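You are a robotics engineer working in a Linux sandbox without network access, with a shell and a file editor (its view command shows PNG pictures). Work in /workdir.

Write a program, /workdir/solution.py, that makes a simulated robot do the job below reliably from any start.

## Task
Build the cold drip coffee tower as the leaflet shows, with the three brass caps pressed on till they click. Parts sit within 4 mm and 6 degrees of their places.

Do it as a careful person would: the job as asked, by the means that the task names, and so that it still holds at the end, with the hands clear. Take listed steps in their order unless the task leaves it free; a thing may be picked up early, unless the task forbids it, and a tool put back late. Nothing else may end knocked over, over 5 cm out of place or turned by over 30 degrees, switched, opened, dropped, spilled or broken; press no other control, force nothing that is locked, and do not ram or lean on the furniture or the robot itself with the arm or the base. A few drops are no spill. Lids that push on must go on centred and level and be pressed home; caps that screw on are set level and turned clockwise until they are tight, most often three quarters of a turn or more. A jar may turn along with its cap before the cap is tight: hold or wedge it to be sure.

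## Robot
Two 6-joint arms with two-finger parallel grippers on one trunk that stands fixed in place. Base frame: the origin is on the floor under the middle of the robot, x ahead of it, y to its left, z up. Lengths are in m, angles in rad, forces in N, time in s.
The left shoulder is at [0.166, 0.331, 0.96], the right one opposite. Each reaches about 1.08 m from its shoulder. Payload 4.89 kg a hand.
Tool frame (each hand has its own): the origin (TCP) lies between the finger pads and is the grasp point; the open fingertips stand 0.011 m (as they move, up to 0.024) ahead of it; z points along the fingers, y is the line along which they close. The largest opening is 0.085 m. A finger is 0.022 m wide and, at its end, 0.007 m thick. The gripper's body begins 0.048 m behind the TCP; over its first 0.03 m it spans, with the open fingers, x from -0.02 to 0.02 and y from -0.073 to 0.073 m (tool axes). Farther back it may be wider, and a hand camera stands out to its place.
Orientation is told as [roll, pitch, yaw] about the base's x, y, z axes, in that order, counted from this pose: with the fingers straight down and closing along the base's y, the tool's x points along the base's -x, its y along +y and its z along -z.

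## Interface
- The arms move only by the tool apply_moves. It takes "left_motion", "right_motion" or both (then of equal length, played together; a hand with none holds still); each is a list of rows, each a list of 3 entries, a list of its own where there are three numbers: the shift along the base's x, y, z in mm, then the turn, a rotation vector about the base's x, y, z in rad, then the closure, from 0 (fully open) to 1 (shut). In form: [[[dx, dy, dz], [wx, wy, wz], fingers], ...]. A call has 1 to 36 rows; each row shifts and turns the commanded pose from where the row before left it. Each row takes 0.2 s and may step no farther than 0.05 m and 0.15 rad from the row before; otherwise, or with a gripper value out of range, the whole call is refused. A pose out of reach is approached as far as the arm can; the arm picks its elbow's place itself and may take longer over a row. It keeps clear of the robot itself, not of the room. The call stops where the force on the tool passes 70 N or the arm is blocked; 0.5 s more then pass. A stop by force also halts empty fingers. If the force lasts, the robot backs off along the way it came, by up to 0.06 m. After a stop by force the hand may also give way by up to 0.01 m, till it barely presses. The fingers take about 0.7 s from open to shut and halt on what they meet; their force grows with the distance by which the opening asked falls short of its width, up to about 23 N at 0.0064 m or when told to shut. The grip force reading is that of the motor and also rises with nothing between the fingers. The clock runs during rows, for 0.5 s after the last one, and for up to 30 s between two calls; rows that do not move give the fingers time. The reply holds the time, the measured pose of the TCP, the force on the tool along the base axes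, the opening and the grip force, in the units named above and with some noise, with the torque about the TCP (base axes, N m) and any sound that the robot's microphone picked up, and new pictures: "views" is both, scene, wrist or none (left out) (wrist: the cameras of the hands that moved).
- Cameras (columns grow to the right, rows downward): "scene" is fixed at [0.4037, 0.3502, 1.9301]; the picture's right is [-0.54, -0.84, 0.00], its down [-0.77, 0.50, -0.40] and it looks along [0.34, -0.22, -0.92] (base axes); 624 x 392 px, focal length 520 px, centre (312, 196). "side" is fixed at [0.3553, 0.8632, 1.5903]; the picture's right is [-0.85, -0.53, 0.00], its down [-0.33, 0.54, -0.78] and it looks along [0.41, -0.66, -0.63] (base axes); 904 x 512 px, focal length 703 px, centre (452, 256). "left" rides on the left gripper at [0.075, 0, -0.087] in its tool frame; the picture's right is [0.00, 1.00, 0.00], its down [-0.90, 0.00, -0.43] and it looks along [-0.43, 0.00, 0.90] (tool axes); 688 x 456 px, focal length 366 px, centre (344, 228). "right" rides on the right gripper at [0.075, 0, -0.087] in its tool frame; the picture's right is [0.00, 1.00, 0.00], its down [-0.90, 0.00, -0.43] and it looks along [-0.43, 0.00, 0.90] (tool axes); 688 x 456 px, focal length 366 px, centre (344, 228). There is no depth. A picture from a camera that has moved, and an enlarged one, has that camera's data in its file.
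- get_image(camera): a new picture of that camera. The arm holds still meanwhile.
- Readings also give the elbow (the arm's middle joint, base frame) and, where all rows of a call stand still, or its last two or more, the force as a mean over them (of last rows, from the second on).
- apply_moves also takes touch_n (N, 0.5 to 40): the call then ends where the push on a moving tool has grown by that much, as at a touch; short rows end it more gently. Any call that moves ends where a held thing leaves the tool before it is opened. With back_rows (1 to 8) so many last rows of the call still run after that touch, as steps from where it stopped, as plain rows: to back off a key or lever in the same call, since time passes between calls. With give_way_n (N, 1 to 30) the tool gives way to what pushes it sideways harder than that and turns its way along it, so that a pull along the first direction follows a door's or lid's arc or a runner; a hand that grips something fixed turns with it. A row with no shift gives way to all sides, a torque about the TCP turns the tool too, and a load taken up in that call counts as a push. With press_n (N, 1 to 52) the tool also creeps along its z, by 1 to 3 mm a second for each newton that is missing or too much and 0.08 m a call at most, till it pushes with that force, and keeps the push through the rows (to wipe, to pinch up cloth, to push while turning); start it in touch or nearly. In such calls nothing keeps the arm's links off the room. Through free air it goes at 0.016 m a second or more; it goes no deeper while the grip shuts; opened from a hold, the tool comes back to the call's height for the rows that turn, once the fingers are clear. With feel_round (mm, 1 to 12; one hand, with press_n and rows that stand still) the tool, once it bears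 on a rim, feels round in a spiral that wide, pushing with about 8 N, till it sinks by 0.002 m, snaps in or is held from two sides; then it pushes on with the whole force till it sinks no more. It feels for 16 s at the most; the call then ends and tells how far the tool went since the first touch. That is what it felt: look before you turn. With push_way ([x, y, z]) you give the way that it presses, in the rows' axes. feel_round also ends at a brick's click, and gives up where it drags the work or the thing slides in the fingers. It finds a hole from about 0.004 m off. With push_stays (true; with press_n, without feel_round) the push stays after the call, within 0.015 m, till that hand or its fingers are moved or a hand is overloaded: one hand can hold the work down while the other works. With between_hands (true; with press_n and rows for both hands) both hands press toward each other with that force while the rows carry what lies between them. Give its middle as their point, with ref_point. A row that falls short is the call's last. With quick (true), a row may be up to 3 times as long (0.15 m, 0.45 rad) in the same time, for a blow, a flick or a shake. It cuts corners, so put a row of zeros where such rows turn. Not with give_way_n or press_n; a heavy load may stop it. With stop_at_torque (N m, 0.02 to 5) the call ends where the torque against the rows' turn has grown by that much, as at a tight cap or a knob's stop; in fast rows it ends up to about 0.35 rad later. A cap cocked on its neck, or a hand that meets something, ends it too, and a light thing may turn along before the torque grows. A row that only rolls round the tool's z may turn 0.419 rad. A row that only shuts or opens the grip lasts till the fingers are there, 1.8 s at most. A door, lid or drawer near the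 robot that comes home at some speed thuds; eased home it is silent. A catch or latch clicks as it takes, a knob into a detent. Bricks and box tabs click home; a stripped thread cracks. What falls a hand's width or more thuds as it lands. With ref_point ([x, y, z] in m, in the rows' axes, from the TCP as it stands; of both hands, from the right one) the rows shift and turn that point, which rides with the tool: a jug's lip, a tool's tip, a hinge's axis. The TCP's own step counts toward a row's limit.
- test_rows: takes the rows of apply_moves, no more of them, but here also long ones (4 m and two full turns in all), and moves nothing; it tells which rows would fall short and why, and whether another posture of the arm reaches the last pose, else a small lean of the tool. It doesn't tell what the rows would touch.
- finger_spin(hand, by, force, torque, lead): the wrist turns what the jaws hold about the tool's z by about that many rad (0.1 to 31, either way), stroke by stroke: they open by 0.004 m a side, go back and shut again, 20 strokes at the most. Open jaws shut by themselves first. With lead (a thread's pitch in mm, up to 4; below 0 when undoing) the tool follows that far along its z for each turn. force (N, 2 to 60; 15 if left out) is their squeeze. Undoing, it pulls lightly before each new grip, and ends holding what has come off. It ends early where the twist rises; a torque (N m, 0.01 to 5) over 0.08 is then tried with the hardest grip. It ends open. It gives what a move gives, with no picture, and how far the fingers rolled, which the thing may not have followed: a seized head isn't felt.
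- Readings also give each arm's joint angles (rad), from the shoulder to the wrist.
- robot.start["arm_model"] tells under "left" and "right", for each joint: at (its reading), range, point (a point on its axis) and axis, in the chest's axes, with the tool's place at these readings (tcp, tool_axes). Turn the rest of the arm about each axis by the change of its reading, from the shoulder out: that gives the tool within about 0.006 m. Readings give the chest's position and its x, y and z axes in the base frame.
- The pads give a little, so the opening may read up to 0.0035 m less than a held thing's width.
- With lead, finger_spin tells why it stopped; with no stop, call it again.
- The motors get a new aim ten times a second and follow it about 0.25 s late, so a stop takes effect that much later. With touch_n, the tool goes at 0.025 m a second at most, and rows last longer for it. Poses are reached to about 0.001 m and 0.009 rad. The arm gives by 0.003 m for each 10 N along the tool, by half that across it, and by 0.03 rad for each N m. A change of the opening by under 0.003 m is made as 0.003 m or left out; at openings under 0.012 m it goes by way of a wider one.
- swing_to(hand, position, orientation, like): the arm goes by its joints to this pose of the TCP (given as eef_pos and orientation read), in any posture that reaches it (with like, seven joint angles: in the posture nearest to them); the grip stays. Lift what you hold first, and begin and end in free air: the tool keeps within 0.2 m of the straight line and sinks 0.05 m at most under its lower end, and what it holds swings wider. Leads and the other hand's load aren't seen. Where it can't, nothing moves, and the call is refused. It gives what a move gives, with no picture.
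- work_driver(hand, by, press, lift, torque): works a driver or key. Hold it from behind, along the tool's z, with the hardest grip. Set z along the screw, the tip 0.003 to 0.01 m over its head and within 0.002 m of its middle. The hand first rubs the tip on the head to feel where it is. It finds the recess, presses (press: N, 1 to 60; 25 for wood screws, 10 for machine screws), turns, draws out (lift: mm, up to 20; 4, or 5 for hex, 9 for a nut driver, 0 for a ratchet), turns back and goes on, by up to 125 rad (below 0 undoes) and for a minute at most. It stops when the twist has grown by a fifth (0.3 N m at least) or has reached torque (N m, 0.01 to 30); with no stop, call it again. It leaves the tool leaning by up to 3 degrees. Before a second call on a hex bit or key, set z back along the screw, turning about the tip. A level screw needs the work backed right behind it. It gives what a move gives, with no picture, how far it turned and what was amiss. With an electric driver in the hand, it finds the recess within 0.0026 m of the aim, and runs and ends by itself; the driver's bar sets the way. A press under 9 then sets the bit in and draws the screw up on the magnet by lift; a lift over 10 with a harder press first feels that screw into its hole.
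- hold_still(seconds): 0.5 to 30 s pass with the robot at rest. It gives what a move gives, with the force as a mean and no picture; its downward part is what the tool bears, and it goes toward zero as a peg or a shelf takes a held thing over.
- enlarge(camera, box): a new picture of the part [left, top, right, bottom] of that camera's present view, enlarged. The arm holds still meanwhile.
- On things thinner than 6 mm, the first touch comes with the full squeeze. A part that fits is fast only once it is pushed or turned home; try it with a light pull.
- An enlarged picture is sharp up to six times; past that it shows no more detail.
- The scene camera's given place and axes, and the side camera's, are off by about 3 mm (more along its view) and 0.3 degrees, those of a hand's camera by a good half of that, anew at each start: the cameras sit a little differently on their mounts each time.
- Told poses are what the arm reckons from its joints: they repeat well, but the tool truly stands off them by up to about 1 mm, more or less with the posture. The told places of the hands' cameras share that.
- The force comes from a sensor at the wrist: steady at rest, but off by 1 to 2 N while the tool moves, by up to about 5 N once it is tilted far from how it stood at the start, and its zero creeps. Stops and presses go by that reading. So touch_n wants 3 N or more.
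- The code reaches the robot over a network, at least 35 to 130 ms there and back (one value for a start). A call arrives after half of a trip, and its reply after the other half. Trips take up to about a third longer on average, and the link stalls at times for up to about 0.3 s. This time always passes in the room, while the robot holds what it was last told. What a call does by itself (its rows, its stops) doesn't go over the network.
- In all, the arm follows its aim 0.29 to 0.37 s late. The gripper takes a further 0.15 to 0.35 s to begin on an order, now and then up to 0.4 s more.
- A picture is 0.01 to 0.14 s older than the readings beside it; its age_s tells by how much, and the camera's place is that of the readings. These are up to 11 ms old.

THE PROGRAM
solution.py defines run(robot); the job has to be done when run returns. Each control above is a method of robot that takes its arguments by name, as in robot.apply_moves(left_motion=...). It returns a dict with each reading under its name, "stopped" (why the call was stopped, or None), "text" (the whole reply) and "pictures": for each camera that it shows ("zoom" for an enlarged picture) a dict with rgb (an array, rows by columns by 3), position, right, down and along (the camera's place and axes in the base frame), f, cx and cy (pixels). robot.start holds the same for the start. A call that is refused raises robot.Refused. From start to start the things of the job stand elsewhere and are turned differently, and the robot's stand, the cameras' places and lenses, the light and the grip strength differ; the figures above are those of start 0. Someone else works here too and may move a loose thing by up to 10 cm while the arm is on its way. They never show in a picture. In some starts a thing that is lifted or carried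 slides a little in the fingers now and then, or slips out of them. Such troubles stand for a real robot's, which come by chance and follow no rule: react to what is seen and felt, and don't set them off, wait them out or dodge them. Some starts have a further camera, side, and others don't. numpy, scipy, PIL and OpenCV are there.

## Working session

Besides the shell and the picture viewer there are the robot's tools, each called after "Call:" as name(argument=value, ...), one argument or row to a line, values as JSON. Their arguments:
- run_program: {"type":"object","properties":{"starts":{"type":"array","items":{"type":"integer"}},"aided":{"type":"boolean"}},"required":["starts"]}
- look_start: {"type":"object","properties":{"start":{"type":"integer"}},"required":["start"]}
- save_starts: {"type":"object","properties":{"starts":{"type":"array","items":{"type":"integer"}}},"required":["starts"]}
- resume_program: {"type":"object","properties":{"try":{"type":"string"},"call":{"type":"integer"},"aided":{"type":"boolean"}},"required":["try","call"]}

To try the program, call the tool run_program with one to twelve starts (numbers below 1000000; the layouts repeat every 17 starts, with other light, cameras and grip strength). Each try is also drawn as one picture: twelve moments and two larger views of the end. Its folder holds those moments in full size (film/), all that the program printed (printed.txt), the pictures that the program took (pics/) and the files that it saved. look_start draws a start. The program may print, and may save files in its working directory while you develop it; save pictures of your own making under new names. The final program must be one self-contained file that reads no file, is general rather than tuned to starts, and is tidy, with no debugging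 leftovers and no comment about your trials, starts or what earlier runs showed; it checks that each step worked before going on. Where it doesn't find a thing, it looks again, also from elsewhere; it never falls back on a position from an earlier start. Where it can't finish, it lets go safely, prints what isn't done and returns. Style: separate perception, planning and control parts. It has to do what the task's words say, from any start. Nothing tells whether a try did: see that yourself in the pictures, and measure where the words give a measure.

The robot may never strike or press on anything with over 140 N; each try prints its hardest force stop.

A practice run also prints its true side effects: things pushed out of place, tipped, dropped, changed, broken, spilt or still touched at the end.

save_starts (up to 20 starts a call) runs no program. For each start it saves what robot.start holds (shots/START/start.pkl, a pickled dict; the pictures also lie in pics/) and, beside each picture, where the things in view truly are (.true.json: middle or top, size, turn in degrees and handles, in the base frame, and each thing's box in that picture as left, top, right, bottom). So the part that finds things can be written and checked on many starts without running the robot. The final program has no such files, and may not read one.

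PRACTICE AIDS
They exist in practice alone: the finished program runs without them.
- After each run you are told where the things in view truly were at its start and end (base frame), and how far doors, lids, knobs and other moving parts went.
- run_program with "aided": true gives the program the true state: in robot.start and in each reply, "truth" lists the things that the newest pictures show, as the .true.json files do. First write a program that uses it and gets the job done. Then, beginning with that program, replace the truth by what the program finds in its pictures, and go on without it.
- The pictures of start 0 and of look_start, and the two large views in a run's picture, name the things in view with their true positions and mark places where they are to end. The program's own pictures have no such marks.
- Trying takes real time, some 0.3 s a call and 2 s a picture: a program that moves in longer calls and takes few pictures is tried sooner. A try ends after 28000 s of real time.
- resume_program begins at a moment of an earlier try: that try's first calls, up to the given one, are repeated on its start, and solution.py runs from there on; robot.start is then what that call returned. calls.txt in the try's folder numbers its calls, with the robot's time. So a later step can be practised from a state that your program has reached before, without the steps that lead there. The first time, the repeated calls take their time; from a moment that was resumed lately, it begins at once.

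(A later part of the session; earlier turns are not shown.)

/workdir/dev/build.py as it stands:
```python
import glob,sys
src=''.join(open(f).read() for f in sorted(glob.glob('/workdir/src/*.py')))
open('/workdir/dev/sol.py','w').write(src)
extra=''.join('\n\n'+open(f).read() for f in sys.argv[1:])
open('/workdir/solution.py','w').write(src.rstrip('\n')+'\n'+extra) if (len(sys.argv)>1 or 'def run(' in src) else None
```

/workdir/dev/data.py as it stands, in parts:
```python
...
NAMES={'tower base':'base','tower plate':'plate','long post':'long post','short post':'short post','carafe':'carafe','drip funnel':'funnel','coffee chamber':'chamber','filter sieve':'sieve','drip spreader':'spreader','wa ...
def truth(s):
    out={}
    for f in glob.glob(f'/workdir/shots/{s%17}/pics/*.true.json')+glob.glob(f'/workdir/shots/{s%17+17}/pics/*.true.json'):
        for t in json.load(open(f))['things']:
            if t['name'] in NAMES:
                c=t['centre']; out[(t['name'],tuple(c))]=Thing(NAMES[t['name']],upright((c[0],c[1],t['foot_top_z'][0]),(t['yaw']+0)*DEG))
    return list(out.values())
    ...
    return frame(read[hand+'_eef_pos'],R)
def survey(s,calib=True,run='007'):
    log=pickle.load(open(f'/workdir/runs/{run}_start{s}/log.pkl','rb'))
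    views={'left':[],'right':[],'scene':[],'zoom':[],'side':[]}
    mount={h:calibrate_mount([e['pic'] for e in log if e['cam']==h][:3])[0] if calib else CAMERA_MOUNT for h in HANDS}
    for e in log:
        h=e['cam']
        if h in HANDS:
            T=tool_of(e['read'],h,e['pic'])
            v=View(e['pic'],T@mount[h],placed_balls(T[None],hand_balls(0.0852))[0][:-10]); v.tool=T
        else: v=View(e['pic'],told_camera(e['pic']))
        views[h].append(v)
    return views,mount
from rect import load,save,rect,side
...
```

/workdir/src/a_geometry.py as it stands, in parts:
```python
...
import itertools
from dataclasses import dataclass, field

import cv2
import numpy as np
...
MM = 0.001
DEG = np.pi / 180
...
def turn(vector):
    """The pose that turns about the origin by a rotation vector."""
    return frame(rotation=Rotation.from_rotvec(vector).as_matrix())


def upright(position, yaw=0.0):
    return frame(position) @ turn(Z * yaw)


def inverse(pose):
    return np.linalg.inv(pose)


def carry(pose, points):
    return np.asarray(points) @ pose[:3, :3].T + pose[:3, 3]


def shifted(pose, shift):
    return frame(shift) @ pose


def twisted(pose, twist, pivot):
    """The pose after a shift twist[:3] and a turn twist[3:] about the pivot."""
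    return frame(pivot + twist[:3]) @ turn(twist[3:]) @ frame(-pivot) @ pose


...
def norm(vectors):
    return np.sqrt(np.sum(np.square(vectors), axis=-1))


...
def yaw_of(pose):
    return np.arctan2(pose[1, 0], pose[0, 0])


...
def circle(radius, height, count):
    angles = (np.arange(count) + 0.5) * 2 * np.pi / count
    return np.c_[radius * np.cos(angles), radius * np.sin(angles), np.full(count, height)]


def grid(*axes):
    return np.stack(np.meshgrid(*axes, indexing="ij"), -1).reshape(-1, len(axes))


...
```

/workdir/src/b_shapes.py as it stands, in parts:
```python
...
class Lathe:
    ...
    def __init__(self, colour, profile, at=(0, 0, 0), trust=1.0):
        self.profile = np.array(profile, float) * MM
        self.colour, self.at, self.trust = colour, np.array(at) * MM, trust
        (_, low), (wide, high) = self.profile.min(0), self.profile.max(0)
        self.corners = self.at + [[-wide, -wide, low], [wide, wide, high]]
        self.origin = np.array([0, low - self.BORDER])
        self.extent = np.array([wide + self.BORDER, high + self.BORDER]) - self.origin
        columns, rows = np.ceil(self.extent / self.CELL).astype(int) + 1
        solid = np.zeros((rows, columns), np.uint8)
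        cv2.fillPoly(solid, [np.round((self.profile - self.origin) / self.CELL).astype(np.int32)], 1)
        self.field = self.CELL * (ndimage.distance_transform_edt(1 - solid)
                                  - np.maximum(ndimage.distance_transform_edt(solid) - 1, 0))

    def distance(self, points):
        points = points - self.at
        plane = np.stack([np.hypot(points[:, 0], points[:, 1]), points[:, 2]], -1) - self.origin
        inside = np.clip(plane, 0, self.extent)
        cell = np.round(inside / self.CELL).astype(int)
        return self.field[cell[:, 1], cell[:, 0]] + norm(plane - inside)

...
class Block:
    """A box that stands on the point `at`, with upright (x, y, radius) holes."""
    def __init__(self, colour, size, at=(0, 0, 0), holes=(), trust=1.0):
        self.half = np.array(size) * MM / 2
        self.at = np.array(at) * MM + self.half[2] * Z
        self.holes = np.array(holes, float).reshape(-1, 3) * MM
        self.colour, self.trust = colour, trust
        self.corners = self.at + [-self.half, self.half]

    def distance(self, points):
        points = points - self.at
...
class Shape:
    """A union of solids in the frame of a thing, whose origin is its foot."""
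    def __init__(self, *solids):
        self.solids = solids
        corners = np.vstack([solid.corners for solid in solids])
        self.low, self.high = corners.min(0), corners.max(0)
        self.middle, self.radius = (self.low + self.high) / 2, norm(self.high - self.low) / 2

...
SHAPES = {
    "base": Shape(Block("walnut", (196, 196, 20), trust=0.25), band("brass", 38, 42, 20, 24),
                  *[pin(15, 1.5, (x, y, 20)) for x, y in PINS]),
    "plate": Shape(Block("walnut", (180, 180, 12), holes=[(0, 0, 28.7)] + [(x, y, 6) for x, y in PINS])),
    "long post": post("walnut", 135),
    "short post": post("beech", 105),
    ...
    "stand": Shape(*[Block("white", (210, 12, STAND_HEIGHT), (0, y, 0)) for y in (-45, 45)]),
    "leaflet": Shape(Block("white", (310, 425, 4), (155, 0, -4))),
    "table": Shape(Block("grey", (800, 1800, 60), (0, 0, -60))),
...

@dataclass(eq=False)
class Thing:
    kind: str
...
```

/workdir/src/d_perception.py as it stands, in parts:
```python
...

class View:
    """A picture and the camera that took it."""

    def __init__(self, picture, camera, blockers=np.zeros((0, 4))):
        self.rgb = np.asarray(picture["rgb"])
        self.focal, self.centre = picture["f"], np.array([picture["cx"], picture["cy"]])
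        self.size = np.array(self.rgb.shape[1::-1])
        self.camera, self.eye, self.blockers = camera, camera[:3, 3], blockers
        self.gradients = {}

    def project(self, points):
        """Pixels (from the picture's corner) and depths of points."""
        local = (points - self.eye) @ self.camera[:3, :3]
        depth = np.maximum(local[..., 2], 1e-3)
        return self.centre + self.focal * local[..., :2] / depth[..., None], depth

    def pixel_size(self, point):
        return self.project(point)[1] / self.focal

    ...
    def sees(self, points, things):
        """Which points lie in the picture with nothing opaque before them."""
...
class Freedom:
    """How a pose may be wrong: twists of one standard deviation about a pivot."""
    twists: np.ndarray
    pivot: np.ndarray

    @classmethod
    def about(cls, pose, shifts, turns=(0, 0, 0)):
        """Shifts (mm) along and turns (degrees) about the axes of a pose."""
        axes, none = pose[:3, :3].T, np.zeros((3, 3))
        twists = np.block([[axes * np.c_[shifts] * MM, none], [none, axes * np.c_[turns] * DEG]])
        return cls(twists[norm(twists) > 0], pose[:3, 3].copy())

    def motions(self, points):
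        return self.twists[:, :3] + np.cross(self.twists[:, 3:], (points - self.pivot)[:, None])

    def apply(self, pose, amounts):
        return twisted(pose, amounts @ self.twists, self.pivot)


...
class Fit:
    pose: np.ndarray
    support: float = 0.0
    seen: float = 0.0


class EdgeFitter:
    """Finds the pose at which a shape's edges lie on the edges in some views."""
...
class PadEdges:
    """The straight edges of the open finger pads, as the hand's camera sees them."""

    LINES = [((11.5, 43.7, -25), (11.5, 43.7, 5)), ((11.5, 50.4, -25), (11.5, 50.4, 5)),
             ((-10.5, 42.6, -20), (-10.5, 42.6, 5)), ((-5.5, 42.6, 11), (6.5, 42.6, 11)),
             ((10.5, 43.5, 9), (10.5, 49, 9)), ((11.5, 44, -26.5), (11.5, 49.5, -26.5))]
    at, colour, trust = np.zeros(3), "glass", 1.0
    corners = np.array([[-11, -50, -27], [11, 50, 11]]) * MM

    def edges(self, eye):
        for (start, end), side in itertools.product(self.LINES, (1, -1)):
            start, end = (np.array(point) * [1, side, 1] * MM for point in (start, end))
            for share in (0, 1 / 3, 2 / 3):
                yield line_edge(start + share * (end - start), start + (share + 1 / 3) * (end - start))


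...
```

Call:
run_program(
  starts=[9,10,11,12,13,14,15,16],
)

```text
start 9: the program ran to its end; ended at 12 s after 6 calls; force stops 0; side effects: none; picture: runs/010_start9/film.png
truly, at the start (base frame, m): tower base middle [0.886, 0.029, 0.757], turned -155.0 degrees; long post middle [0.775, 0.49, 0.831], turned -90.0 degrees; short post middle [0.775, 0.43, 0.816], turned -90.0 degrees; long post middle [0.835, 0.49, 0.831], turned -90.0 degrees; short post middle [0.835, 0.43, 0.816], turned -90.0 degrees; long post middle [0.895, 0.49, 0.831], turned -90.0 degrees; short post middle [0.895, 0.43, 0.816], turned -90.0 degrees; tower plate middle [0.75, 0.27, 0.771], turned -90.0 degrees; tower plate middle [0.96, 0.27, 0.771], turned 90.0 degrees; carafe middle [0.67, 0.036, 0.781], turned 99.0 degrees; drip funnel middle [0.95, -0.35, 0.808], turned -90.0 degrees; coffee chamber middle [1.098, -0.43, 0.78], turned 31.0 degrees; filter sieve middle [0.809, -0.39, 0.771], turned -45.0 degrees; drip spreader middle [0.747, -0.163, 0.752], turned 124.0 degrees; water globe middle [0.95, -0.165, 0.833], turned -90.0 degrees; globe stopper middle [0.71, -0.322, 0.749], turned 151.0 degrees
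truly, at the end (base frame, m): tower base middle [0.886, 0.029, 0.757], turned -155.0 degrees; long post middle [0.775, 0.49, 0.831], turned -90.0 degrees; short post middle [0.775, 0.43, 0.816], turned -90.0 degrees; long post middle [0.835, 0.49, 0.831], turned -90.0 degrees; short post middle [0.835, 0.43, 0.816], turned -90.0 degrees; long post middle [0.895, 0.49, 0.831], turned -90.0 degrees; short post middle [0.895, 0.43, 0.816], turned -90.0 degrees; tower plate middle [0.75, 0.27, 0.771], turned -90.0 degrees; tower plate middle [0.96, 0.27, 0.771], turned 90.0 degrees; carafe middle [0.67, 0.036, 0.781], turned 99.0 degrees; drip funnel middle [0.95, -0.35, 0.808], turned -90.0 degrees; coffee chamber middle [1.098, -0.43, 0.78], turned 31.0 degrees; filter sieve middle [0.809, -0.39, 0.771], turned -45.0 degrees; drip spreader middle [0.747, -0.163, 0.752], turned 124.0 degrees; water globe middle [0.95, -0.165, 0.833], turned -90.0 degrees; globe stopper middle [0.71, -0.322, 0.749], turned 151.0 degrees
{'stopped': None, 'text': 'right hand would fall short: row 1 (row 1: joint 3 at its end (1 is at the shoulder); short by 0.06 m and 0.0 rad; no clear posture reaches the last pose from here)', 'right hand would fall short': 'row 1 (row 1: joint 3 at its end (1 is at the shoulder); short by 0.06 m and 0.0 rad; no clear posture reaches the last pose from here)'}
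['stopped', 'text', 't', 'left_eef_pos', 'left_orientation', 'left_force', 'left_torque', 'left_grip_width', 'left_grasp_force', 'left_joint angles', 'left_elbow', 'right_eef_pos', 'right_orientation', 'right_force', 'right_torque', 'right_grip_width', 'right_grasp_force', 'right_joint angles', 'right_elbow', "left joints allow a turn about the tool's z of", "right joints allow a turn about the tool's z of", 'chest position', 'chest axes', 'pictures']

start 10: the program ran to its end; ended at 13 s after 6 calls; force stops 0; side effects: none; picture: runs/010_start10/film.png
truly, at the start (base frame, m): tower base middle [0.833, 0.019, 0.757], turned -90.0 degrees; long post middle [0.775, 0.49, 0.831], turned -90.0 degrees; short post middle [0.775, 0.43, 0.816], turned -90.0 degrees; long post middle [0.835, 0.49, 0.831], turned -90.0 degrees; short post middle [0.835, 0.43, 0.816], turned -90.0 degrees; long post middle [0.895, 0.49, 0.831], turned -90.0 degrees; short post middle [0.895, 0.43, 0.816], turned -90.0 degrees; tower plate middle [0.75, 0.27, 0.771], turned -90.0 degrees; tower plate middle [0.96, 0.27, 0.771], turned 90.0 degrees; carafe middle [0.787, -0.236, 0.781], turned 168.0 degrees; drip funnel middle [0.95, -0.35, 0.808], turned -90.0 degrees; coffee chamber middle [0.675, -0.239, 0.78], turned -6.0 degrees; filter sieve middle [0.782, -0.386, 0.771], turned 93.0 degrees; drip spreader middle [0.687, -0.376, 0.752], turned 137.0 degrees; water globe middle [0.95, -0.165, 0.833], turned -90.0 degrees; globe stopper middle [0.674, -0.048, 0.749], turned -47.0 degrees
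truly, at the end (base frame, m): tower base middle [0.833, 0.019, 0.757], turned -90.0 degrees; long post middle [0.775, 0.49, 0.831], turned -90.0 degrees; short post middle [0.775, 0.43, 0.816], turned -90.0 degrees; long post middle [0.835, 0.49, 0.831], turned -90.0 degrees; short post middle [0.835, 0.43, 0.816], turned -90.0 degrees; long post middle [0.895, 0.49, 0.831], turned -90.0 degrees; short post middle [0.895, 0.43, 0.816], turned -90.0 degrees; tower plate middle [0.75, 0.27, 0.771], turned -90.0 degrees; tower plate middle [0.96, 0.27, 0.771], turned 90.0 degrees; carafe middle [0.787, -0.236, 0.781], turned 168.0 degrees; drip funnel middle [0.95, -0.35, 0.808], turned -90.0 degrees; coffee chamber middle [0.675, -0.239, 0.78], turned -6.0 degrees; filter sieve middle [0.782, -0.386, 0.771], turned 93.0 degrees; drip spreader middle [0.687, -0.376, 0.752], turned 137.0 degrees; water globe middle [0.95, -0.165, 0.833], turned -90.0 degrees; globe stopper middle [0.674, -0.048, 0.749], turned -47.0 degrees
{'stopped': None, 'text': 'right hand would fall short: row 1 (row 1: joint 3 at its end (1 is at the shoulder); short by 0.061 m and 0.0 rad; no clear posture reaches the last pose from here)', 'right hand would fall short': 'row 1 (row 1: joint 3 at its end (1 is at the shoulder); short by 0.061 m and 0.0 rad; no clear posture reaches the last pose from here)'}
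['stopped', 'text', 't', 'left_eef_pos', 'left_orientation', 'left_force', 'left_torque', 'left_grip_width', 'left_grasp_force', 'left_joint angles', 'left_elbow', 'right_eef_pos', 'right_orientation', 'right_force', 'right_torque', 'right_grip_width', 'right_grasp_force', 'right_joint angles', 'right_elbow', "left joints allow a turn about the tool's z of", "right joints allow a turn about the tool's z of", 'chest position', 'chest axes', 'pictures']

start 11: the program ran to its end; ended at 12 s after 6 calls; force stops 0; side effects: none; picture: runs/010_start11/film.png
truly, at the start (base frame, m): tower base middle [0.835, 0.035, 0.757], turned -165.0 degrees; long post middle [0.775, 0.49, 0.831], turned -90.0 degrees; short post middle [0.775, 0.43, 0.816], turned -90.0 degrees; long post middle [0.835, 0.49, 0.831], turned -90.0 degrees; short post middle [0.835, 0.43, 0.816], turned -90.0 degrees; long post middle [0.895, 0.49, 0.831], turned -90.0 degrees; short post middle [0.895, 0.43, 0.816], turned -90.0 degrees; tower plate middle [0.75, 0.27, 0.771], turned -90.0 degrees; tower plate middle [0.96, 0.27, 0.771], turned 90.0 degrees; carafe middle [0.786, -0.152, 0.781], turned 160.0 degrees; drip funnel middle [0.95, -0.35, 0.808], turned -90.0 degrees; coffee chamber middle [0.681, -0.296, 0.78], turned -25.0 degrees; filter sieve middle [0.797, -0.319, 0.771], turned -89.0 degrees; drip spreader middle [0.848, -0.437, 0.752], turned 130.0 degrees; water globe middle [0.95, -0.165, 0.833], turned -90.0 degrees; globe stopper middle [0.713, -0.444, 0.749], turned -169.0 degrees
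truly, at the end (base frame, m): tower base middle [0.835, 0.035, 0.757], turned -165.0 degrees; long post middle [0.775, 0.49, 0.831], turned -90.0 degrees; short post middle [0.775, 0.43, 0.816], turned -90.0 degrees; long post middle [0.835, 0.49, 0.831], turned -90.0 degrees; short post middle [0.835, 0.43, 0.816], turned -90.0 degrees; long post middle [0.895, 0.49, 0.831], turned -90.0 degrees; short post middle [0.895, 0.43, 0.816], turned -90.0 degrees; tower plate middle [0.75, 0.27, 0.771], turned -90.0 degrees; tower plate middle [0.96, 0.27, 0.771], turned 90.0 degrees; carafe middle [0.786, -0.152, 0.781], turned 160.0 degrees; drip funnel middle [0.95, -0.35, 0.808], turned -90.0 degrees; coffee chamber middle [0.681, -0.296, 0.78], turned -25.0 degrees; filter sieve middle [0.797, -0.319, 0.771], turned -89.0 degrees; drip spreader middle [0.848, -0.437, 0.752], turned 130.0 degrees; water globe middle [0.95, -0.165, 0.833], turned -90.0 degrees; globe stopper middle [0.713, -0.444, 0.749], turned -169.0 degrees
{'stopped': None, 'text': 'right hand would fall short: row 1 (row 1: joint 3 at its end (1 is at the shoulder); short by 0.061 m and 0.0 rad; no clear posture reaches the last pose from here)', 'right hand would fall short': 'row 1 (row 1: joint 3 at its end (1 is at the shoulder); short by 0.061 m and 0.0 rad; no clear posture reaches the last pose from here)'}
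['stopped', 'text', 't', 'left_eef_pos', 'left_orientation', 'left_force', 'left_torque', 'left_grip_width', 'left_grasp_force', 'left_joint angles', 'left_elbow', 'right_eef_pos', 'right_orientation', 'right_force', 'right_torque', 'right_grip_width', 'right_grasp_force', 'right_joint angles', 'right_elbow', "left joints allow a turn about the tool's z of", "right joints allow a turn about the tool's z of", 'chest position', 'chest axes', 'pictures']

start 12: the program ran to its end; ended at 13 s after 6 calls; force stops 0; side effects: none; picture: runs/010_start12/film.png
truly, at the start (base frame, m): tower base middle [0.86, 0.021, 0.757], turned -85.0 degrees; long post middle [0.775, 0.49, 0.831], turned -90.0 degrees; short post middle [0.775, 0.43, 0.816], turned -90.0 degrees; long post middle [0.835, 0.49, 0.831], turned -90.0 degrees; short post middle [0.835, 0.43, 0.816], turned -90.0 degrees; long post middle [0.895, 0.49, 0.831], turned -90.0 degrees; short post middle [0.895, 0.43, 0.816], turned -90.0 degrees; tower plate middle [0.75, 0.27, 0.771], turned -90.0 degrees; tower plate middle [0.96, 0.27, 0.771], turned 90.0 degrees; carafe middle [0.69, -0.272, 0.781], turned -18.0 degrees; drip funnel middle [0.95, -0.35, 0.808], turned -90.0 degrees; coffee chamber middle [0.95, -0.265, 0.801], turned -90.0 degrees; filter sieve middle [0.874, -0.448, 0.771], turned 157.0 degrees; drip spreader middle [0.78, -0.146, 0.752], turned 88.0 degrees; water globe middle [0.95, -0.165, 0.833], turned -90.0 degrees; globe stopper middle [0.667, -0.088, 0.749], turned 45.0 degrees
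truly, at the end (base frame, m): tower base middle [0.86, 0.021, 0.757], turned -85.0 degrees; long post middle [0.775, 0.49, 0.831], turned -90.0 degrees; short post middle [0.775, 0.43, 0.816], turned -90.0 degrees; long post middle [0.835, 0.49, 0.831], turned -90.0 degrees; short post middle [0.835, 0.43, 0.816], turned -90.0 degrees; long post middle [0.895, 0.49, 0.831], turned -90.0 degrees; short post middle [0.895, 0.43, 0.816], turned -90.0 degrees; tower plate middle [0.75, 0.27, 0.771], turned -90.0 degrees; tower plate middle [0.96, 0.27, 0.771], turned 90.0 degrees; carafe middle [0.69, -0.272, 0.781], turned -18.0 degrees; drip funnel middle [0.95, -0.35, 0.808], turned -90.0 degrees; coffee chamber middle [0.95, -0.265, 0.801], turned -90.0 degrees; filter sieve middle [0.874, -0.448, 0.771], turned 157.0 degrees; drip spreader middle [0.78, -0.146, 0.752], turned 88.0 degrees; water globe middle [0.95, -0.165, 0.833], turned -90.0 degrees; globe stopper middle [0.667, -0.088, 0.749], turned 45.0 degrees
{'stopped': None, 'text': 'right hand would fall short: row 1 (row 1: joint 3 at its end (1 is at the shoulder); short by 0.061 m and 0.0 rad; no clear posture reaches the last pose from here)', 'right hand would fall short': 'row 1 (row 1: joint 3 at its end (1 is at the shoulder); short by 0.061 m and 0.0 rad; no clear posture reaches the last pose from here)'}
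['stopped', 'text', 't', 'left_eef_pos', 'left_orientation', 'left_force', 'left_torque', 'left_grip_width', 'left_grasp_force', 'left_joint angles', 'left_elbow', 'right_eef_pos', 'right_orientation', 'right_force', 'right_torque', 'right_grip_width', 'right_grasp_force', 'right_joint angles', 'right_elbow', "left joints allow a turn about the tool's z of", "right joints allow a turn about the tool's z of", 'chest position', 'chest axes', 'pictures']

start 13: the program ran to its end; ended at 13 s after 6 calls; force stops 0; side effects: none; picture: runs/010_start13/film.png
truly, at the start (base frame, m): tower base middle [0.795, -0.02, 0.757], turned -178.0 degrees; long post middle [0.775, 0.44, 0.831], turned -90.0 degrees; short post middle [0.775, 0.38, 0.816], turned -90.0 degrees; long post middle [0.835, 0.44, 0.831], turned -90.0 degrees; short post middle [0.835, 0.38, 0.816], turned -90.0 degrees; long post middle [0.895, 0.44, 0.831], turned -90.0 degrees; short post middle [0.895, 0.38, 0.816], turned -90.0 degrees; tower plate middle [0.75, 0.22, 0.771], turned -90.0 degrees; tower plate middle [0.96, 0.22, 0.771], turned 90.0 degrees; carafe middle [0.793, -0.194, 0.781], turned 92.0 degrees; drip funnel middle [0.95, -0.4, 0.808], turned -90.0 degrees; coffee chamber middle [0.852, -0.352, 0.78], turned 15.0 degrees; filter sieve middle [0.816, -0.45, 0.771], turned -74.0 degrees; drip spreader middle [0.726, -0.313, 0.752], turned -67.0 degrees; water globe middle [0.95, -0.215, 0.833], turned -90.0 degrees; globe stopper middle [1.039, -0.461, 0.749], turned -4.0 degrees
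truly, at the end (base frame, m): tower base middle [0.795, -0.02, 0.757], turned -178.0 degrees; long post middle [0.775, 0.44, 0.831], turned -90.0 degrees; short post middle [0.775, 0.38, 0.816], turned -90.0 degrees; long post middle [0.835, 0.44, 0.831], turned -90.0 degrees; short post middle [0.835, 0.38, 0.816], turned -90.0 degrees; long post middle [0.895, 0.44, 0.831], turned -90.0 degrees; short post middle [0.895, 0.38, 0.816], turned -90.0 degrees; tower plate middle [0.75, 0.22, 0.771], turned -90.0 degrees; tower plate middle [0.96, 0.22, 0.771], turned 90.0 degrees; carafe middle [0.793, -0.194, 0.781], turned 92.0 degrees; drip funnel middle [0.95, -0.4, 0.808], turned -90.0 degrees; coffee chamber middle [0.852, -0.352, 0.78], turned 15.0 degrees; filter sieve middle [0.816, -0.45, 0.771], turned -74.0 degrees; drip spreader middle [0.726, -0.313, 0.752], turned -67.0 degrees; water globe middle [0.95, -0.215, 0.833], turned -90.0 degrees; globe stopper middle [1.039, -0.461, 0.749], turned -4.0 degrees
{'stopped': None, 'text': 'right hand would fall short: row 1 (row 1: joint 3 at its end (1 is at the shoulder); short by 0.061 m and 0.0 rad; no clear posture reaches the last pose from here)', 'right hand would fall short': 'row 1 (row 1: joint 3 at its end (1 is at the shoulder); short by 0.061 m and 0.0 rad; no clear posture reaches the last pose from here)'}
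['stopped', 'text', 't', 'left_eef_pos', 'left_orientation', 'left_force', 'left_torque', 'left_grip_width', 'left_grasp_force', 'left_joint angles', 'left_elbow', 'right_eef_pos', 'right_orientation', 'right_force', 'right_torque', 'right_grip_width', 'right_grasp_force', 'right_joint angles', 'right_elbow', "left joints allow a turn about the tool's z of", "right joints allow a turn about the tool's z of", 'chest position', 'chest axes', 'pictures']

start 14: the program ran to its end; ended at 13 s after 6 calls; force stops 0; side effects: none; picture: runs/010_start14/film.png
truly, at the start (base frame, m): tower base middle [0.868, 0.044, 0.757], turned -100.0 degrees; long post middle [0.775, 0.49, 0.831], turned -90.0 degrees; short post middle [0.775, 0.43, 0.816], turned -90.0 degrees; long post middle [0.835, 0.49, 0.831], turned -90.0 degrees; short post middle [0.835, 0.43, 0.816], turned -90.0 degrees; long post middle [0.895, 0.49, 0.831], turned -90.0 degrees; short post middle [0.895, 0.43, 0.816], turned -90.0 degrees; tower plate middle [0.75, 0.27, 0.771], turned -90.0 degrees; tower plate middle [0.96, 0.27, 0.771], turned 90.0 degrees; carafe middle [0.68, 0.036, 0.781], turned -172.0 degrees; drip funnel middle [0.95, -0.35, 0.808], turned -90.0 degrees; coffee chamber middle [0.95, -0.265, 0.801], turned -90.0 degrees; filter sieve middle [0.689, -0.112, 0.771], turned 110.0 degrees; drip spreader middle [0.844, -0.203, 0.752], turned 21.0 degrees; water globe middle [0.95, -0.165, 0.833], turned -90.0 degrees; globe stopper middle [0.692, -0.228, 0.749], turned -117.0 degrees
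truly, at the end (base frame, m): tower base middle [0.868, 0.044, 0.757], turned -100.0 degrees; long post middle [0.775, 0.49, 0.831], turned -90.0 degrees; short post middle [0.775, 0.43, 0.816], turned -90.0 degrees; long post middle [0.835, 0.49, 0.831], turned -90.0 degrees; short post middle [0.835, 0.43, 0.816], turned -90.0 degrees; long post middle [0.895, 0.49, 0.831], turned -90.0 degrees; short post middle [0.895, 0.43, 0.816], turned -90.0 degrees; tower plate middle [0.75, 0.27, 0.771], turned -90.0 degrees; tower plate middle [0.96, 0.27, 0.771], turned 90.0 degrees; carafe middle [0.68, 0.036, 0.781], turned -172.0 degrees; drip funnel middle [0.95, -0.35, 0.808], turned -90.0 degrees; coffee chamber middle [0.95, -0.265, 0.801], turned -90.0 degrees; filter sieve middle [0.689, -0.112, 0.771], turned 110.0 degrees; drip spreader middle [0.844, -0.203, 0.752], turned 21.0 degrees; water globe middle [0.95, -0.165, 0.833], turned -90.0 degrees; globe stopper middle [0.692, -0.228, 0.749], turned -117.0 degrees
{'stopped': None, 'text': 'right hand would fall short: row 1 (row 1: joint 3 at its end (1 is at the shoulder); short by 0.061 m and 0.0 rad; no clear posture reaches the last pose from here)', 'right hand would fall short': 'row 1 (row 1: joint 3 at its end (1 is at the shoulder); short by 0.061 m and 0.0 rad; no clear posture reaches the last pose from here)'}
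['stopped', 'text', 't', 'left_eef_pos', 'left_orientation', 'left_force', 'left_torque', 'left_grip_width', 'left_grasp_force', 'left_joint angles', 'left_elbow', 'right_eef_pos', 'right_orientation', 'right_force', 'right_torque', 'right_grip_width', 'right_grasp_force', 'right_joint angles', 'right_elbow', "left joints allow a turn about the tool's z of", "right joints allow a turn about the tool's z of", 'chest position', 'chest axes', 'pictures']

start 15: the program ran to its end; ended at 13 s after 6 calls; force stops 0; side effects: none; picture: runs/010_start15/film.png
truly, at the start (base frame, m): tower base middle [0.924, 0.055, 0.757], turned -1.0 degrees; long post middle [0.775, 0.49, 0.831], turned -90.0 degrees; short post middle [0.775, 0.43, 0.816], turned -90.0 degrees; long post middle [0.835, 0.49, 0.831], turned -90.0 degrees; short post middle [0.835, 0.43, 0.816], turned -90.0 degrees; long post middle [0.895, 0.49, 0.831], turned -90.0 degrees; short post middle [0.895, 0.43, 0.816], turned -90.0 degrees; tower plate middle [0.75, 0.27, 0.771], turned -90.0 degrees; tower plate middle [0.96, 0.27, 0.771], turned 90.0 degrees; carafe middle [0.728, 0.101, 0.781], turned -91.0 degrees; drip funnel middle [0.95, -0.35, 0.808], turned -90.0 degrees; coffee chamber middle [0.95, -0.265, 0.801], turned -90.0 degrees; filter sieve middle [0.79, -0.178, 0.771], turned 179.0 degrees; drip spreader middle [0.669, -0.101, 0.752], turned 155.0 degrees; water globe middle [0.95, -0.165, 0.833], turned -90.0 degrees; globe stopper middle [0.75, -0.266, 0.749], turned 42.0 degrees
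truly, at the end (base frame, m): tower base middle [0.924, 0.055, 0.757], turned -1.0 degrees; long post middle [0.775, 0.49, 0.831], turned -90.0 degrees; short post middle [0.775, 0.43, 0.816], turned -90.0 degrees; long post middle [0.835, 0.49, 0.831], turned -90.0 degrees; short post middle [0.835, 0.43, 0.816], turned -90.0 degrees; long post middle [0.895, 0.49, 0.831], turned -90.0 degrees; short post middle [0.895, 0.43, 0.816], turned -90.0 degrees; tower plate middle [0.75, 0.27, 0.771], turned -90.0 degrees; tower plate middle [0.96, 0.27, 0.771], turned 90.0 degrees; carafe middle [0.728, 0.101, 0.781], turned -91.0 degrees; drip funnel middle [0.95, -0.35, 0.808], turned -90.0 degrees; coffee chamber middle [0.95, -0.265, 0.801], turned -90.0 degrees; filter sieve middle [0.79, -0.178, 0.771], turned 179.0 degrees; drip spreader middle [0.669, -0.101, 0.752], turned 155.0 degrees; water globe middle [0.95, -0.165, 0.833], turned -90.0 degrees; globe stopper middle [0.75, -0.266, 0.749], turned 42.0 degrees
{'stopped': None, 'text': 'right hand would fall short: row 1 (row 1: joint 3 at its end (1 is at the shoulder); short by 0.061 m and 0.0 rad; no clear posture reaches the last pose from here)', 'right hand would fall short': 'row 1 (row 1: joint 3 at its end (1 is at the shoulder); short by 0.061 m and 0.0 rad; no clear posture reaches the last pose from here)'}
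['stopped', 'text', 't', 'left_eef_pos', 'left_orientation', 'left_force', 'left_torque', 'left_grip_width', 'left_grasp_force', 'left_joint angles', 'left_elbow', 'right_eef_pos', 'right_orientation', 'right_force', 'right_torque', 'right_grip_width', 'right_grasp_force', 'right_joint angles', 'right_elbow', "left joints allow a turn about the tool's z of", "right joints allow a turn about the tool's z of", 'chest position', 'chest axes', 'pictures']

start 16: the program ran to its end; ended at 13 s after 6 calls; force stops 0; side effects: none; picture: runs/010_start16/film.png
truly, at the start (base frame, m): tower base middle [0.86, 0.095, 0.757], turned -101.0 degrees; long post middle [0.775, 0.54, 0.831], turned -90.0 degrees; short post middle [0.775, 0.48, 0.816], turned -90.0 degrees; long post middle [0.835, 0.54, 0.831], turned -90.0 degrees; short post middle [0.835, 0.48, 0.816], turned -90.0 degrees; long post middle [0.895, 0.54, 0.831], turned -90.0 degrees; short post middle [0.895, 0.48, 0.816], turned -90.0 degrees; tower plate middle [0.75, 0.32, 0.771], turned -90.0 degrees; tower plate middle [0.96, 0.32, 0.771], turned 90.0 degrees; carafe middle [0.648, -0.169, 0.781], turned -179.0 degrees; drip funnel middle [0.95, -0.3, 0.808], turned -90.0 degrees; coffee chamber middle [0.816, -0.283, 0.78], turned -2.0 degrees; filter sieve middle [0.67, -0.029, 0.771], turned 130.0 degrees; drip spreader middle [0.878, -0.399, 0.752], turned -22.0 degrees; water globe middle [0.95, -0.115, 0.833], turned -90.0 degrees; globe stopper middle [1.071, -0.302, 0.749], turned 10.0 degrees
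truly, at the end (base frame, m): tower base middle [0.86, 0.095, 0.757], turned -101.0 degrees; long post middle [0.775, 0.54, 0.831], turned -90.0 degrees; short post middle [0.775, 0.48, 0.816], turned -90.0 degrees; long post middle [0.835, 0.54, 0.831], turned -90.0 degrees; short post middle [0.835, 0.48, 0.816], turned -90.0 degrees; long post middle [0.895, 0.54, 0.831], turned -90.0 degrees; short post middle [0.895, 0.48, 0.816], turned -90.0 degrees; tower plate middle [0.75, 0.32, 0.771], turned -90.0 degrees; tower plate middle [0.96, 0.32, 0.771], turned 90.0 degrees; carafe middle [0.648, -0.169, 0.781], turned -179.0 degrees; drip funnel middle [0.95, -0.3, 0.808], turned -90.0 degrees; coffee chamber middle [0.816, -0.283, 0.78], turned -2.0 degrees; filter sieve middle [0.67, -0.029, 0.771], turned 130.0 degrees; drip spreader middle [0.878, -0.399, 0.752], turned -22.0 degrees; water globe middle [0.95, -0.115, 0.833], turned -90.0 degrees; globe stopper middle [1.071, -0.302, 0.749], turned 10.0 degrees
{'stopped': None, 'text': 'right hand would fall short: row 1 (row 1: joint 3 at its end (1 is at the shoulder); short by 0.061 m and 0.0 rad; no clear posture reaches the last pose from here)', 'right hand would fall short': 'row 1 (row 1: joint 3 at its end (1 is at the shoulder); short by 0.061 m and 0.0 rad; no clear posture reaches the last pose from here)'}
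['stopped', 'text', 't', 'left_eef_pos', 'left_orientation', 'left_force', 'left_torque', 'left_grip_width', 'left_grasp_force', 'left_joint angles', 'left_elbow', 'right_eef_pos', 'right_orientation', 'right_force', 'right_torque', 'right_grip_width', 'right_grasp_force', 'right_joint angles', 'right_elbow', "left joints allow a turn about the tool's z of", "right joints allow a turn about the tool's z of", 'chest position', 'chest axes', 'pictures']
```

```bash
cd /workdir && python - <<'EOF'
s=open('src/d_perception.py').read()
old=s[s.index('class View:'):s.index('    def project(self, points):')]
new='''# The limits of each colour in (brightness, red over green, green over blue), against the table's grey.
COLOURS = {
    "grey": [(-0.7, 0.25), (-0.06, 0.06), (-0.06, 0.06)],
    "white": [(0.17, 2), (-0.03, 0.09), (-0.05, 0.09)],
    "black": [(-4, -0.55), (-0.12, 0.08), (-0.15, 0.08)],
    "steel": [(-1.6, -0.1), (-0.1, 0.07), (-0.15, 0.07)],
    "glass": [(-0.8, 0.6), (-0.25, -0.045), (-0.1, 0.1)],
    "walnut": [(-1.7, 0.1), (0.16, 0.5), (0.0, 0.29)],
    "beech": [(-0.9, 0.5), (0.1, 0.25), (0.2, 0.44)],
    "brass": [(-1.6, 1), (0.02, 0.45), (0.4, 2)],
}
COLOUR_BLUR = (0.1, 0.03, 0.05)


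class View:
    """A picture and the camera that took it."""

    def __init__(self, picture, camera, blockers=np.zeros((0, 4)), grey=None):
        self.rgb = np.asarray(picture["rgb"])
        self.focal, self.centre = picture["f"], np.array([picture["cx"], picture["cy"]])
        self.size = np.array(self.rgb.shape[1::-1])
        self.camera, self.eye, self.blockers, self.grey = camera, camera[:3, 3], blockers, grey
        self.gradients, self.shares = {}, {}

    def tints(self):
        red, green, blue = cv2.split(np.log(cv2.GaussianBlur(self.rgb.astype(np.float32), (0, 0), 0.7) + 8))
        return np.dstack([(red + green + blue) / 3, red - green, green - blue])

    def share(self, colour):
        """For each pixel, how well it fits the colour, from 0 to 1."""
        if colour not in self.shares:
            tints, (low, high) = self.tints() - np.float32(self.grey), np.float32(COLOURS[colour]).T
            depth = np.minimum(tints - low, high - tints) / np.float32(COLOUR_BLUR)
            self.shares[colour] = np.clip(0.5 + depth.min(2), 0, 1).astype(np.float16)
        return self.shares[colour]

    def at(self, image, points):
        columns, rows = self.project(points)[0].astype(int).T
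        return image[rows, columns].astype(float)

    def uncovered(self, things):
        """A mask of the pixels that show neither the robot nor one of the things."""
        mask = np.ones(self.rgb.shape[:2], np.uint8)
        for pixel, depth, radius in zip(*self.project(self.blockers[:, :3]), self.blockers[:, 3]):
            if depth > radius + 15 * MM:
                cv2.circle(mask, tuple(map(int, pixel)), int(self.focal * (1.15 * radius + 1.5 * MM) / depth), 0, -1)
        for thing in things:
            for solid in thing.shape.solids:
                pixels, depth = self.project(carry(thing.pose, solid.hull))
                if depth.min() > 20 * MM:
                    hull = cv2.convexHull(pixels.astype(np.int32))
                    cv2.fillConvexPoly(mask, hull, 0)
                    cv2.polylines(mask, [hull], True, 0, 4)
        return mask

'''
s=s.replace(old,new)
s=s.replace("    corners = np.array([[-11, -50, -27], [11, 50, 11]]) * MM\n","    hull = corners = np.array([[-11, -50, -27], [11, 50, 11]]) * MM\n")
open('src/d_perception.py','w').write(s)
s=open('src/b_shapes.py').read()
s=s.replace("        self.origin = np.array([0, low - self.BORDER])\n","        self.hull = self.at + np.vstack([circle(radius, height, 16) for radius, height in self.profile])\n        self.origin = np.array([0, low - self.BORDER])\n")
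s=s.replace("        self.corners = self.at + [-self.half, self.half]\n","        self.corners = self.at + [-self.half, self.half]\n        self.hull = grid(*self.corners.T)\n")
s=s.replace("        self.middle, self.radius = (self.low","        self.hull = np.vstack([solid.hull for solid in solids])\n        self.middle, self.radius = (self.low")
open('src/b_shapes.py','w').write(s)
s=open('src/a_geometry.py').read()
s=s.replace("from dataclasses import dataclass, field\n","from dataclasses import dataclass, field\nfrom functools import cache\n")
open('src/a_geometry.py','w').write(s)
EOF
cat > src/e_finding.py <<'EOF'


def table_grey(views, height):
    """The tint of the bare table in the views of one camera."""
    places, samples = grid(np.arange(0.62, 1.1, 0.015), np.arange(-0.45, 0.55, 0.015), [height]), []
    for view in views:
        samples.append(view.at(view.tints(), places[view.sees(places, [])]))
    samples = np.vstack(samples)
    warmth = samples[:, 1] + samples[:, 2]
    grey = np.median(samples[warmth < np.median(warmth)], 0)
    for _ in range(3):
        grey = np.median(samples[norm((samples - grey) / [0.4, 0.06, 0.06]) < 1], 0)
    return grey


@cache
def colour_samples(kind, rest):
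    """For each colour of a thing at rest on a level at the origin, points inside it on a few heights."""
    pose, chance, samples = rest_pose(kind, rest), np.random.default_rng(0), {}
    for solid in SHAPES[kind].solids:
        hull = carry(pose, solid.hull)
        low, high = hull.min(0), hull.max(0)
        count = int(np.clip((high - low)[2] / (10 * MM), 1, 5))
        for height in low[2] + (np.arange(count) + 0.5) / count * (high - low)[2]:
            points = np.c_[chance.uniform(low[:2], high[:2], (1500, 2)), np.full(1500, height)]
            points = points[solid.distance(carry(inverse(pose), points)) < 0.3 * MM]
            wanted = np.clip(norm((high - low)[:2]) / (3 * MM), 8, 48) / count ** 0.5
            samples.setdefault(solid.colour, []).append(points[:int(wanted)])
    return {colour: np.vstack(points) for colour, points in samples.items()}


def colour_match(thing, views, others):
    """How well the views show a thing's colours where it is thought to be, and how much they see of it."""
    matches, seen = [], []
    for colour, points in colour_samples(thing.kind, "upright").items():
        points = carry(thing.pose @ inverse(rest_pose(thing.kind, "upright")), points)
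        shares = np.concatenate([view.at(view.share(colour), points[view.sees(points, others)]) for view in views])
        matches.append((shares.sum() + 0.5) / (len(shares) + 1))
        seen.append(len(shares) / len(points))
    return np.prod(matches) ** (1 / len(matches)), min(seen)


class Evidence:
    """What some views show over the table, level by level, apart from the things already known."""

    CORNER, CELL, CELLS, RIM = np.array([0.57, -0.72]), 3 * MM, (210, 480), 110

    def __init__(self, views, known):
        self.views, self.masks, self.levels = views, [view.uncovered(known) for view in views], {}

    def level(self, colour, height):
        """Maps of how many views show the colour at this height, and of how many see there at all."""
        key = colour, round(height / MM)
        if key not in self.levels:
            size, total = np.add(self.CELLS, 2 * self.RIM), 0
            corner = np.r_[self.CORNER - self.RIM * self.CELL, height]
            for view, mask in zip(self.views, self.masks):
                lens = np.array([[view.focal, 0, view.centre[0] - 0.5], [0, view.focal, view.centre[1] - 0.5], Z])
                warp = lens @ view.camera[:3, :3].T @ np.c_[Y * self.CELL, X * self.CELL, corner - view.eye]
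                image = np.dstack([view.share(colour) * mask, mask]).astype(np.float32)
                ahead = np.add.outer(warp[2, 1] * np.arange(size[0]), warp[2, 0] * np.arange(size[1])) > -warp[2, 2]
                total = total + ahead[..., None] * cv2.warpPerspective(
                    image, warp, tuple(size[::-1]), flags=cv2.INTER_LINEAR | cv2.WARP_INVERSE_MAP)
            self.levels[key] = total
        return self.levels[key]

    def share(self, colour, points, stride=1, prior=0.0):
        """The colour's share among the points, with their origin at each cell in turn."""
        total = 0
        for x, y, z in points:
            row, column = self.RIM + round(x / self.CELL), self.RIM + round(y / self.CELL)
            total = total + self.level(colour, z)[row:row + self.CELLS[0]:stride, column:column + self.CELLS[1]:stride]
        doubt = 0.3 * len(points)
        return (total[..., 0] + prior * doubt) / (total[..., 1] + doubt)

    def candidates(self, kind, rest, height, floor="grey", count=4):
        """The likeliest poses of a thing that rests in this way on a level."""
        samples, shape = colour_samples(kind, rest), SHAPES[kind]
        hull, around = carry(rest_pose(kind, rest), shape.hull) * [1, 1, 0], circle(1, 0, 16)
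        around = hull[np.argmax(around @ hull.T, 1)] + 12 * MM * around
        stride, period = (2 if shape.radius > 0.1 else 1), yaw_period(kind, rest)
        yaws = np.linspace(0, period, int(period * shape.radius / (4 * MM * stride)) + 1, endpoint=False)
        scores = []
        for yaw in yaws:
            pose = upright(Z * height, yaw)
            inside = np.prod([self.share(colour, carry(pose, points), stride) for colour, points in samples.items()], 0)
            outside = self.share(floor, carry(pose, around), stride, prior=0.5)
            scores.append(inside ** (1 / len(samples)) * (0.3 + 0.7 * outside))
        best, which = np.max(scores, 0), np.argmax(scores, 0)
        peaks = np.argwhere((best == ndimage.maximum_filter(best, 7)) & (best > max(0.5 * best.max(), 0.12)))
        peaks = sorted(map(tuple, peaks), key=lambda peak: -best[peak])[:count]
        return [upright(np.r_[self.CORNER + np.multiply(peak, stride * self.CELL), height], yaws[which[peak]])
                @ rest_pose(kind, rest) for peak in peaks]


def closest_views(thing, views, others, count):
    """The views that show the thing largest and most whole."""
    points = carry(thing.pose, np.vstack(list(colour_samples(thing.kind, "upright").values())))
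    merits = [view.sees(points, others).mean() / view.pixel_size(thing.middle) for view in views]
    return [views[k] for k in np.argsort(merits)[::-1][:count] if merits[k] > 0.25 * max(merits)]


def confirm(kind, pose, views, others, period=0.0):
    """Fits a thing near a guessed pose, also turned by multiples of the period, and rates the result."""
    thing = Thing(kind, pose)
    fitter = EdgeFitter(kind, closest_views(thing, views, others, 3), others)
    swing = 0 if period == 0 else min(3 * MM / thing.shape.radius / DEG, 10)
    fits = []
    for yaw in np.arange(0, 2 * np.pi - 0.01, period or 2 * np.pi):
        start = twisted(pose, np.r_[0, 0, 0, Z * yaw], thing.middle)
        freedom = Freedom.level(thing.middle, 3.5, 1, swing)
        fits.append(fitter.fit(start, freedom, searched=3 if period else 2, step=1.6 * MM))
    fit = max(fits, key=lambda each: each.support)
    fit.colour = colour_match(Thing(kind, fit.pose), views, others)[0]
    return fit
EOF
python - <<'EOF'
s=open('/workdir/src/d_perception.py').read()
s=s.replace('''    def motions(self, points):
        return self.twists''','''    @classmethod
    def level(cls, pivot, across, up, swing=0.0, lean=0.0):
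        """Shifts across and up (mm), a swing about the upright and a lean (degrees)."""
        sizes = np.r_[across * MM, across * MM, up * MM, lean * DEG, lean * DEG, swing * DEG]
        twists = np.diag(sizes)[[0, 1, 5, 2, 3, 4]]
        return cls(twists[norm(twists) > 0], np.array(pivot))

    def motions(self, points):
        return self.twists''')
s=s.replace("    seen: float = 0.0\n","    seen: float = 0.0\n    colour: float = 0.0\n")
open('/workdir/src/d_perception.py','w').write(s)
s=open('/workdir/src/b_shapes.py').read()
s=s.replace('''@dataclass(eq=False)
class Thing:''','''# For the things that aren't round: the turn about the upright after which they look much the same.
YAW_PERIODS = {"base": np.pi / 2, "plate": np.pi / 2, "glass rack": np.pi, "post rack": np.pi, "stand": np.pi,
               "leaflet": 2 * np.pi}
REST_LEANS = {"upright": 0, "lying": 90 * DEG, "upside down": 180 * DEG, "propped": -60 * DEG}


def yaw_period(kind, rest="upright"):
    return YAW_PERIODS.get(kind, np.pi if rest == "lying" else 0.0)


@cache
def rest_pose(kind, rest):
    """The pose of a thing that rests in the named way on a level, with its middle over the origin."""
    pose, shape = turn(Y * REST_LEANS[rest]), SHAPES[kind]
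    hull = carry(pose, shape.hull)
    lift = shape.high[0] if rest == "lying" else -hull[:, 2].min()
    return shifted(pose, lift * Z - carry(pose, shape.middle) * [1, 1, 0])


@dataclass(eq=False)
class Thing:''')
s=s.replace('"leaflet": Shape(Block("white", (310, 425, 4), (155, 0, -4))),','"leaflet": Shape(Block("white", (290, 425, 4))),')
open('/workdir/src/b_shapes.py','w').write(s)
s=open('/workdir/dev/data.py').read()
s=s.replace("def survey(s,calib=True,run='007'):\n","def survey(s,calib=True):\n    run='007' if s<9 else '010'\n")
s=s.replace("    return views,mount","    views['left']=views['left'][1:]; views['right']=views['right'][1:]\n    for k in('left','right','scene'):\n        g=table_grey(views[k][1:],0.74)\n        for v in views[k]: v.grey=g\n    return views,mount")
open('/workdir/dev/data.py','w').write(s)
EOF
python dev/build.py; cat > /tmp/t9.py <<'EOF'
import sys,time; sys.path.insert(0,'/workdir/dev')
from data import *; from viz import *
np.set_printoptions(precision=3,suppress=True,linewidth=170)
for s in map(int,sys.argv[1:]):
    V,m=survey(s); T=truth(s); W=V['left'][1:]+V['right'][1:]; A=W+V['scene'][1:]; known=[]
    for kind,rest,z,n in [('base','upright',0,1),('plate','upright',.025,2),('leaflet','propped',0.018,1),('glass rack','upright',0,1),('post rack','upright',0,1),('globe',)*3+(0,),('sieve','upright',0,1),('chamber','upright',0,1),('carafe','upright',0,1),('stopper','upright',0,1),('spreader','upright',0,1),('cap','lying',0,3)]:
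        if kind=='globe': known+=[t for t in T if t.kind in('globe','funnel','long post','short post')]; continue
        t0=time.time(); C=Evidence(A,known).candidates(kind,rest,0.74+z,count=n+2); t1=time.time()
        F=[confirm(kind,p,W,known,yaw_period(kind,rest)) for p in C]
        print(s,kind,'%.1f %.1f'%(t1-t0,time.time()-t1),*['|%s %.0f s%.2f c%.2f'%(f.pose[:3,3],yaw_of(f.pose)/DEG,f.support,f.colour)+(' e%.1f'%(min(norm(t.position-f.pose[:3,3]) for t in T if t.kind==kind)/MM) if kind in NAMES.values() else '') for f in F])
        known+=[Thing(kind,f.pose) for f in sorted(F,key=lambda f:-f.support*f.colour)[:n]]
EOF
python /tmp/t9.py 0 11
```

```text
0 base 1.5 1.6 |[0.842 0.058 0.74 ] -89 s0.83 c0.79 e0.6 |[0.843 0.017 0.74 ] 115 s0.19 c0.27 e40.9 |[0.865 0.024 0.74 ] -114 s0.21 c0.30 e41.9
0 plate 0.4 1.2 |[0.961 0.269 0.765] 90 s0.98 c0.94 e0.8 |[0.751 0.27  0.765] -90 s0.96 c0.85 e0.9 |[0.896 0.269 0.765] 90 s0.49 c0.75 e63.7 |[0.848 0.17  0.765] -0 s0.11 c0.79 e139.7
0 leaflet 4.0 0.1 |[ 1.091 -0.141  0.883] -133 s0.13 c0.52 |[ 1.1   -0.096  0.884] -170 s0.11 c0.56 |[ 1.095 -0.066  0.884] -169 s0.21 c0.51
0 glass rack 2.9 0.9 |[ 1.19  -0.013  0.741] -127 s0.14 c0.72 |[1.187 0.042 0.74 ] 69 s0.19 c0.63 |[ 1.145 -0.076  0.74 ] 28 s0.20 c0.77
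0 post rack 0.9 0.6 |[ 1.142 -0.085  0.74 ] 108 s0.19 c0.30 |[ 1.192 -0.097  0.741] -103 s0.20 c0.26 |[ 1.177 -0.134  0.741] 129 s0.20 c0.23
0 sieve 0.7 0.2 |[ 0.869 -0.29   0.74 ] 0 s0.92 c0.89 e0.5 |[0.573 0.027 0.74 ] 0 s0.00 c0.50 e433.7 |[0.573 0.054 0.74 ] 0 s0.00 c0.50 e453.8
0 chamber 0.7 0.5 |[ 0.783 -0.164  0.74 ] 0 s0.73 c0.57 e0.3 |[ 0.765 -0.19   0.74 ] 0 s0.13 c0.27 e32.0
0 carafe 0.5 0.2 |[ 0.671 -0.061  0.739] 0 s0.68 c0.70 e1.0
0 stopper 0.3 0.1 |[ 0.643 -0.325  0.74 ] 0 s0.84 c0.99 e0.4
0 spreader 0.2 0.5 |[ 0.801 -0.412  0.74 ] 0 s0.82 c0.78 e0.7 |[ 1.047 -0.014  0.74 ] 0 s0.23 c0.67 e468.3 |[1.082 0.003 0.738] 0 s0.21 c0.53 e502.0
0 cap 0.3 0.5 |[ 0.718 -0.418  0.751] 61 s0.60 c0.92 |[ 0.677 -0.227  0.75 ] -176 s0.38 c0.80 |[ 0.912 -0.093  0.75 ] 76 s0.39 c0.62
11 base 1.4 1.5 |[0.834 0.034 0.739] -165 s0.86 c0.83 e1.5 |[0.769 0.01  0.739] 15 s0.27 c0.38 e71.1 |[0.904 0.045 0.739] 14 s0.31 c0.43 e69.9
11 plate 0.4 0.9 |[0.96  0.27  0.763] 90 s0.94 c0.93 e2.1 |[0.75  0.27  0.764] -90 s0.93 c0.86 e1.4 |[0.854 0.27  0.763] 90 s0.35 c0.84 e104.0 |[0.867 0.214 0.765] -163 s0.14 c0.67 e108.9
11 leaflet 3.7 0.1 |[1.194 0.02  0.885] -96 s0.20 c0.61 |[1.148 0.016 0.883] 86 s0.10 c0.58 |[ 1.097 -0.142  0.884] -136 s0.21 c0.57
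11 glass rack 2.7 1.0 |[1.194 0.067 0.741] -100 s0.28 c0.63 |[ 1.12 -0.09  0.74] -160 s0.20 c0.75 |[ 1.098 -0.096  0.74 ] -169 s0.26 c0.67
11 post rack 0.7 0.4 |[ 0.986 -0.252  0.741] -48 s0.13 c0.20 |[0.724 0.037 0.74 ] 52 s0.06 c0.12 |[ 0.981 -0.399  0.74 ] 69 s0.23 c0.11
11 sieve 0.6 0.2 |[ 0.797 -0.321  0.739] 0 s0.74 c0.69 e1.1 |[0.576 0.012 0.74 ] 0 s0.00 c0.50 e398.0 |[ 0.576 -0.003  0.74 ] 0 s0.00 c0.50 e385.6
11 chamber 0.7 0.2 |[ 0.681 -0.297  0.74 ] 0 s0.64 c0.55 e1.1
11 carafe 0.5 0.3 |[ 0.786 -0.154  0.74 ] 0 s0.58 c0.67 e0.8
11 stopper 0.4 0.2 |[ 0.713 -0.445  0.74 ] 0 s0.71 c0.99 e0.6
11 spreader 0.3 0.5 |[ 0.848 -0.438  0.741] 0 s0.74 c0.78 e0.8 |[ 0.844 -0.433  0.741] 0 s0.36 c0.66 e5.5 |[ 0.952 -0.327  0.741] 0 s0.12 c0.75 e151.3
11 cap 0.3 0.3 |[0.677 0.    0.749] 169 s0.32 c0.83 |[ 0.642 -0.057  0.75 ] -53 s0.56 c0.96
```

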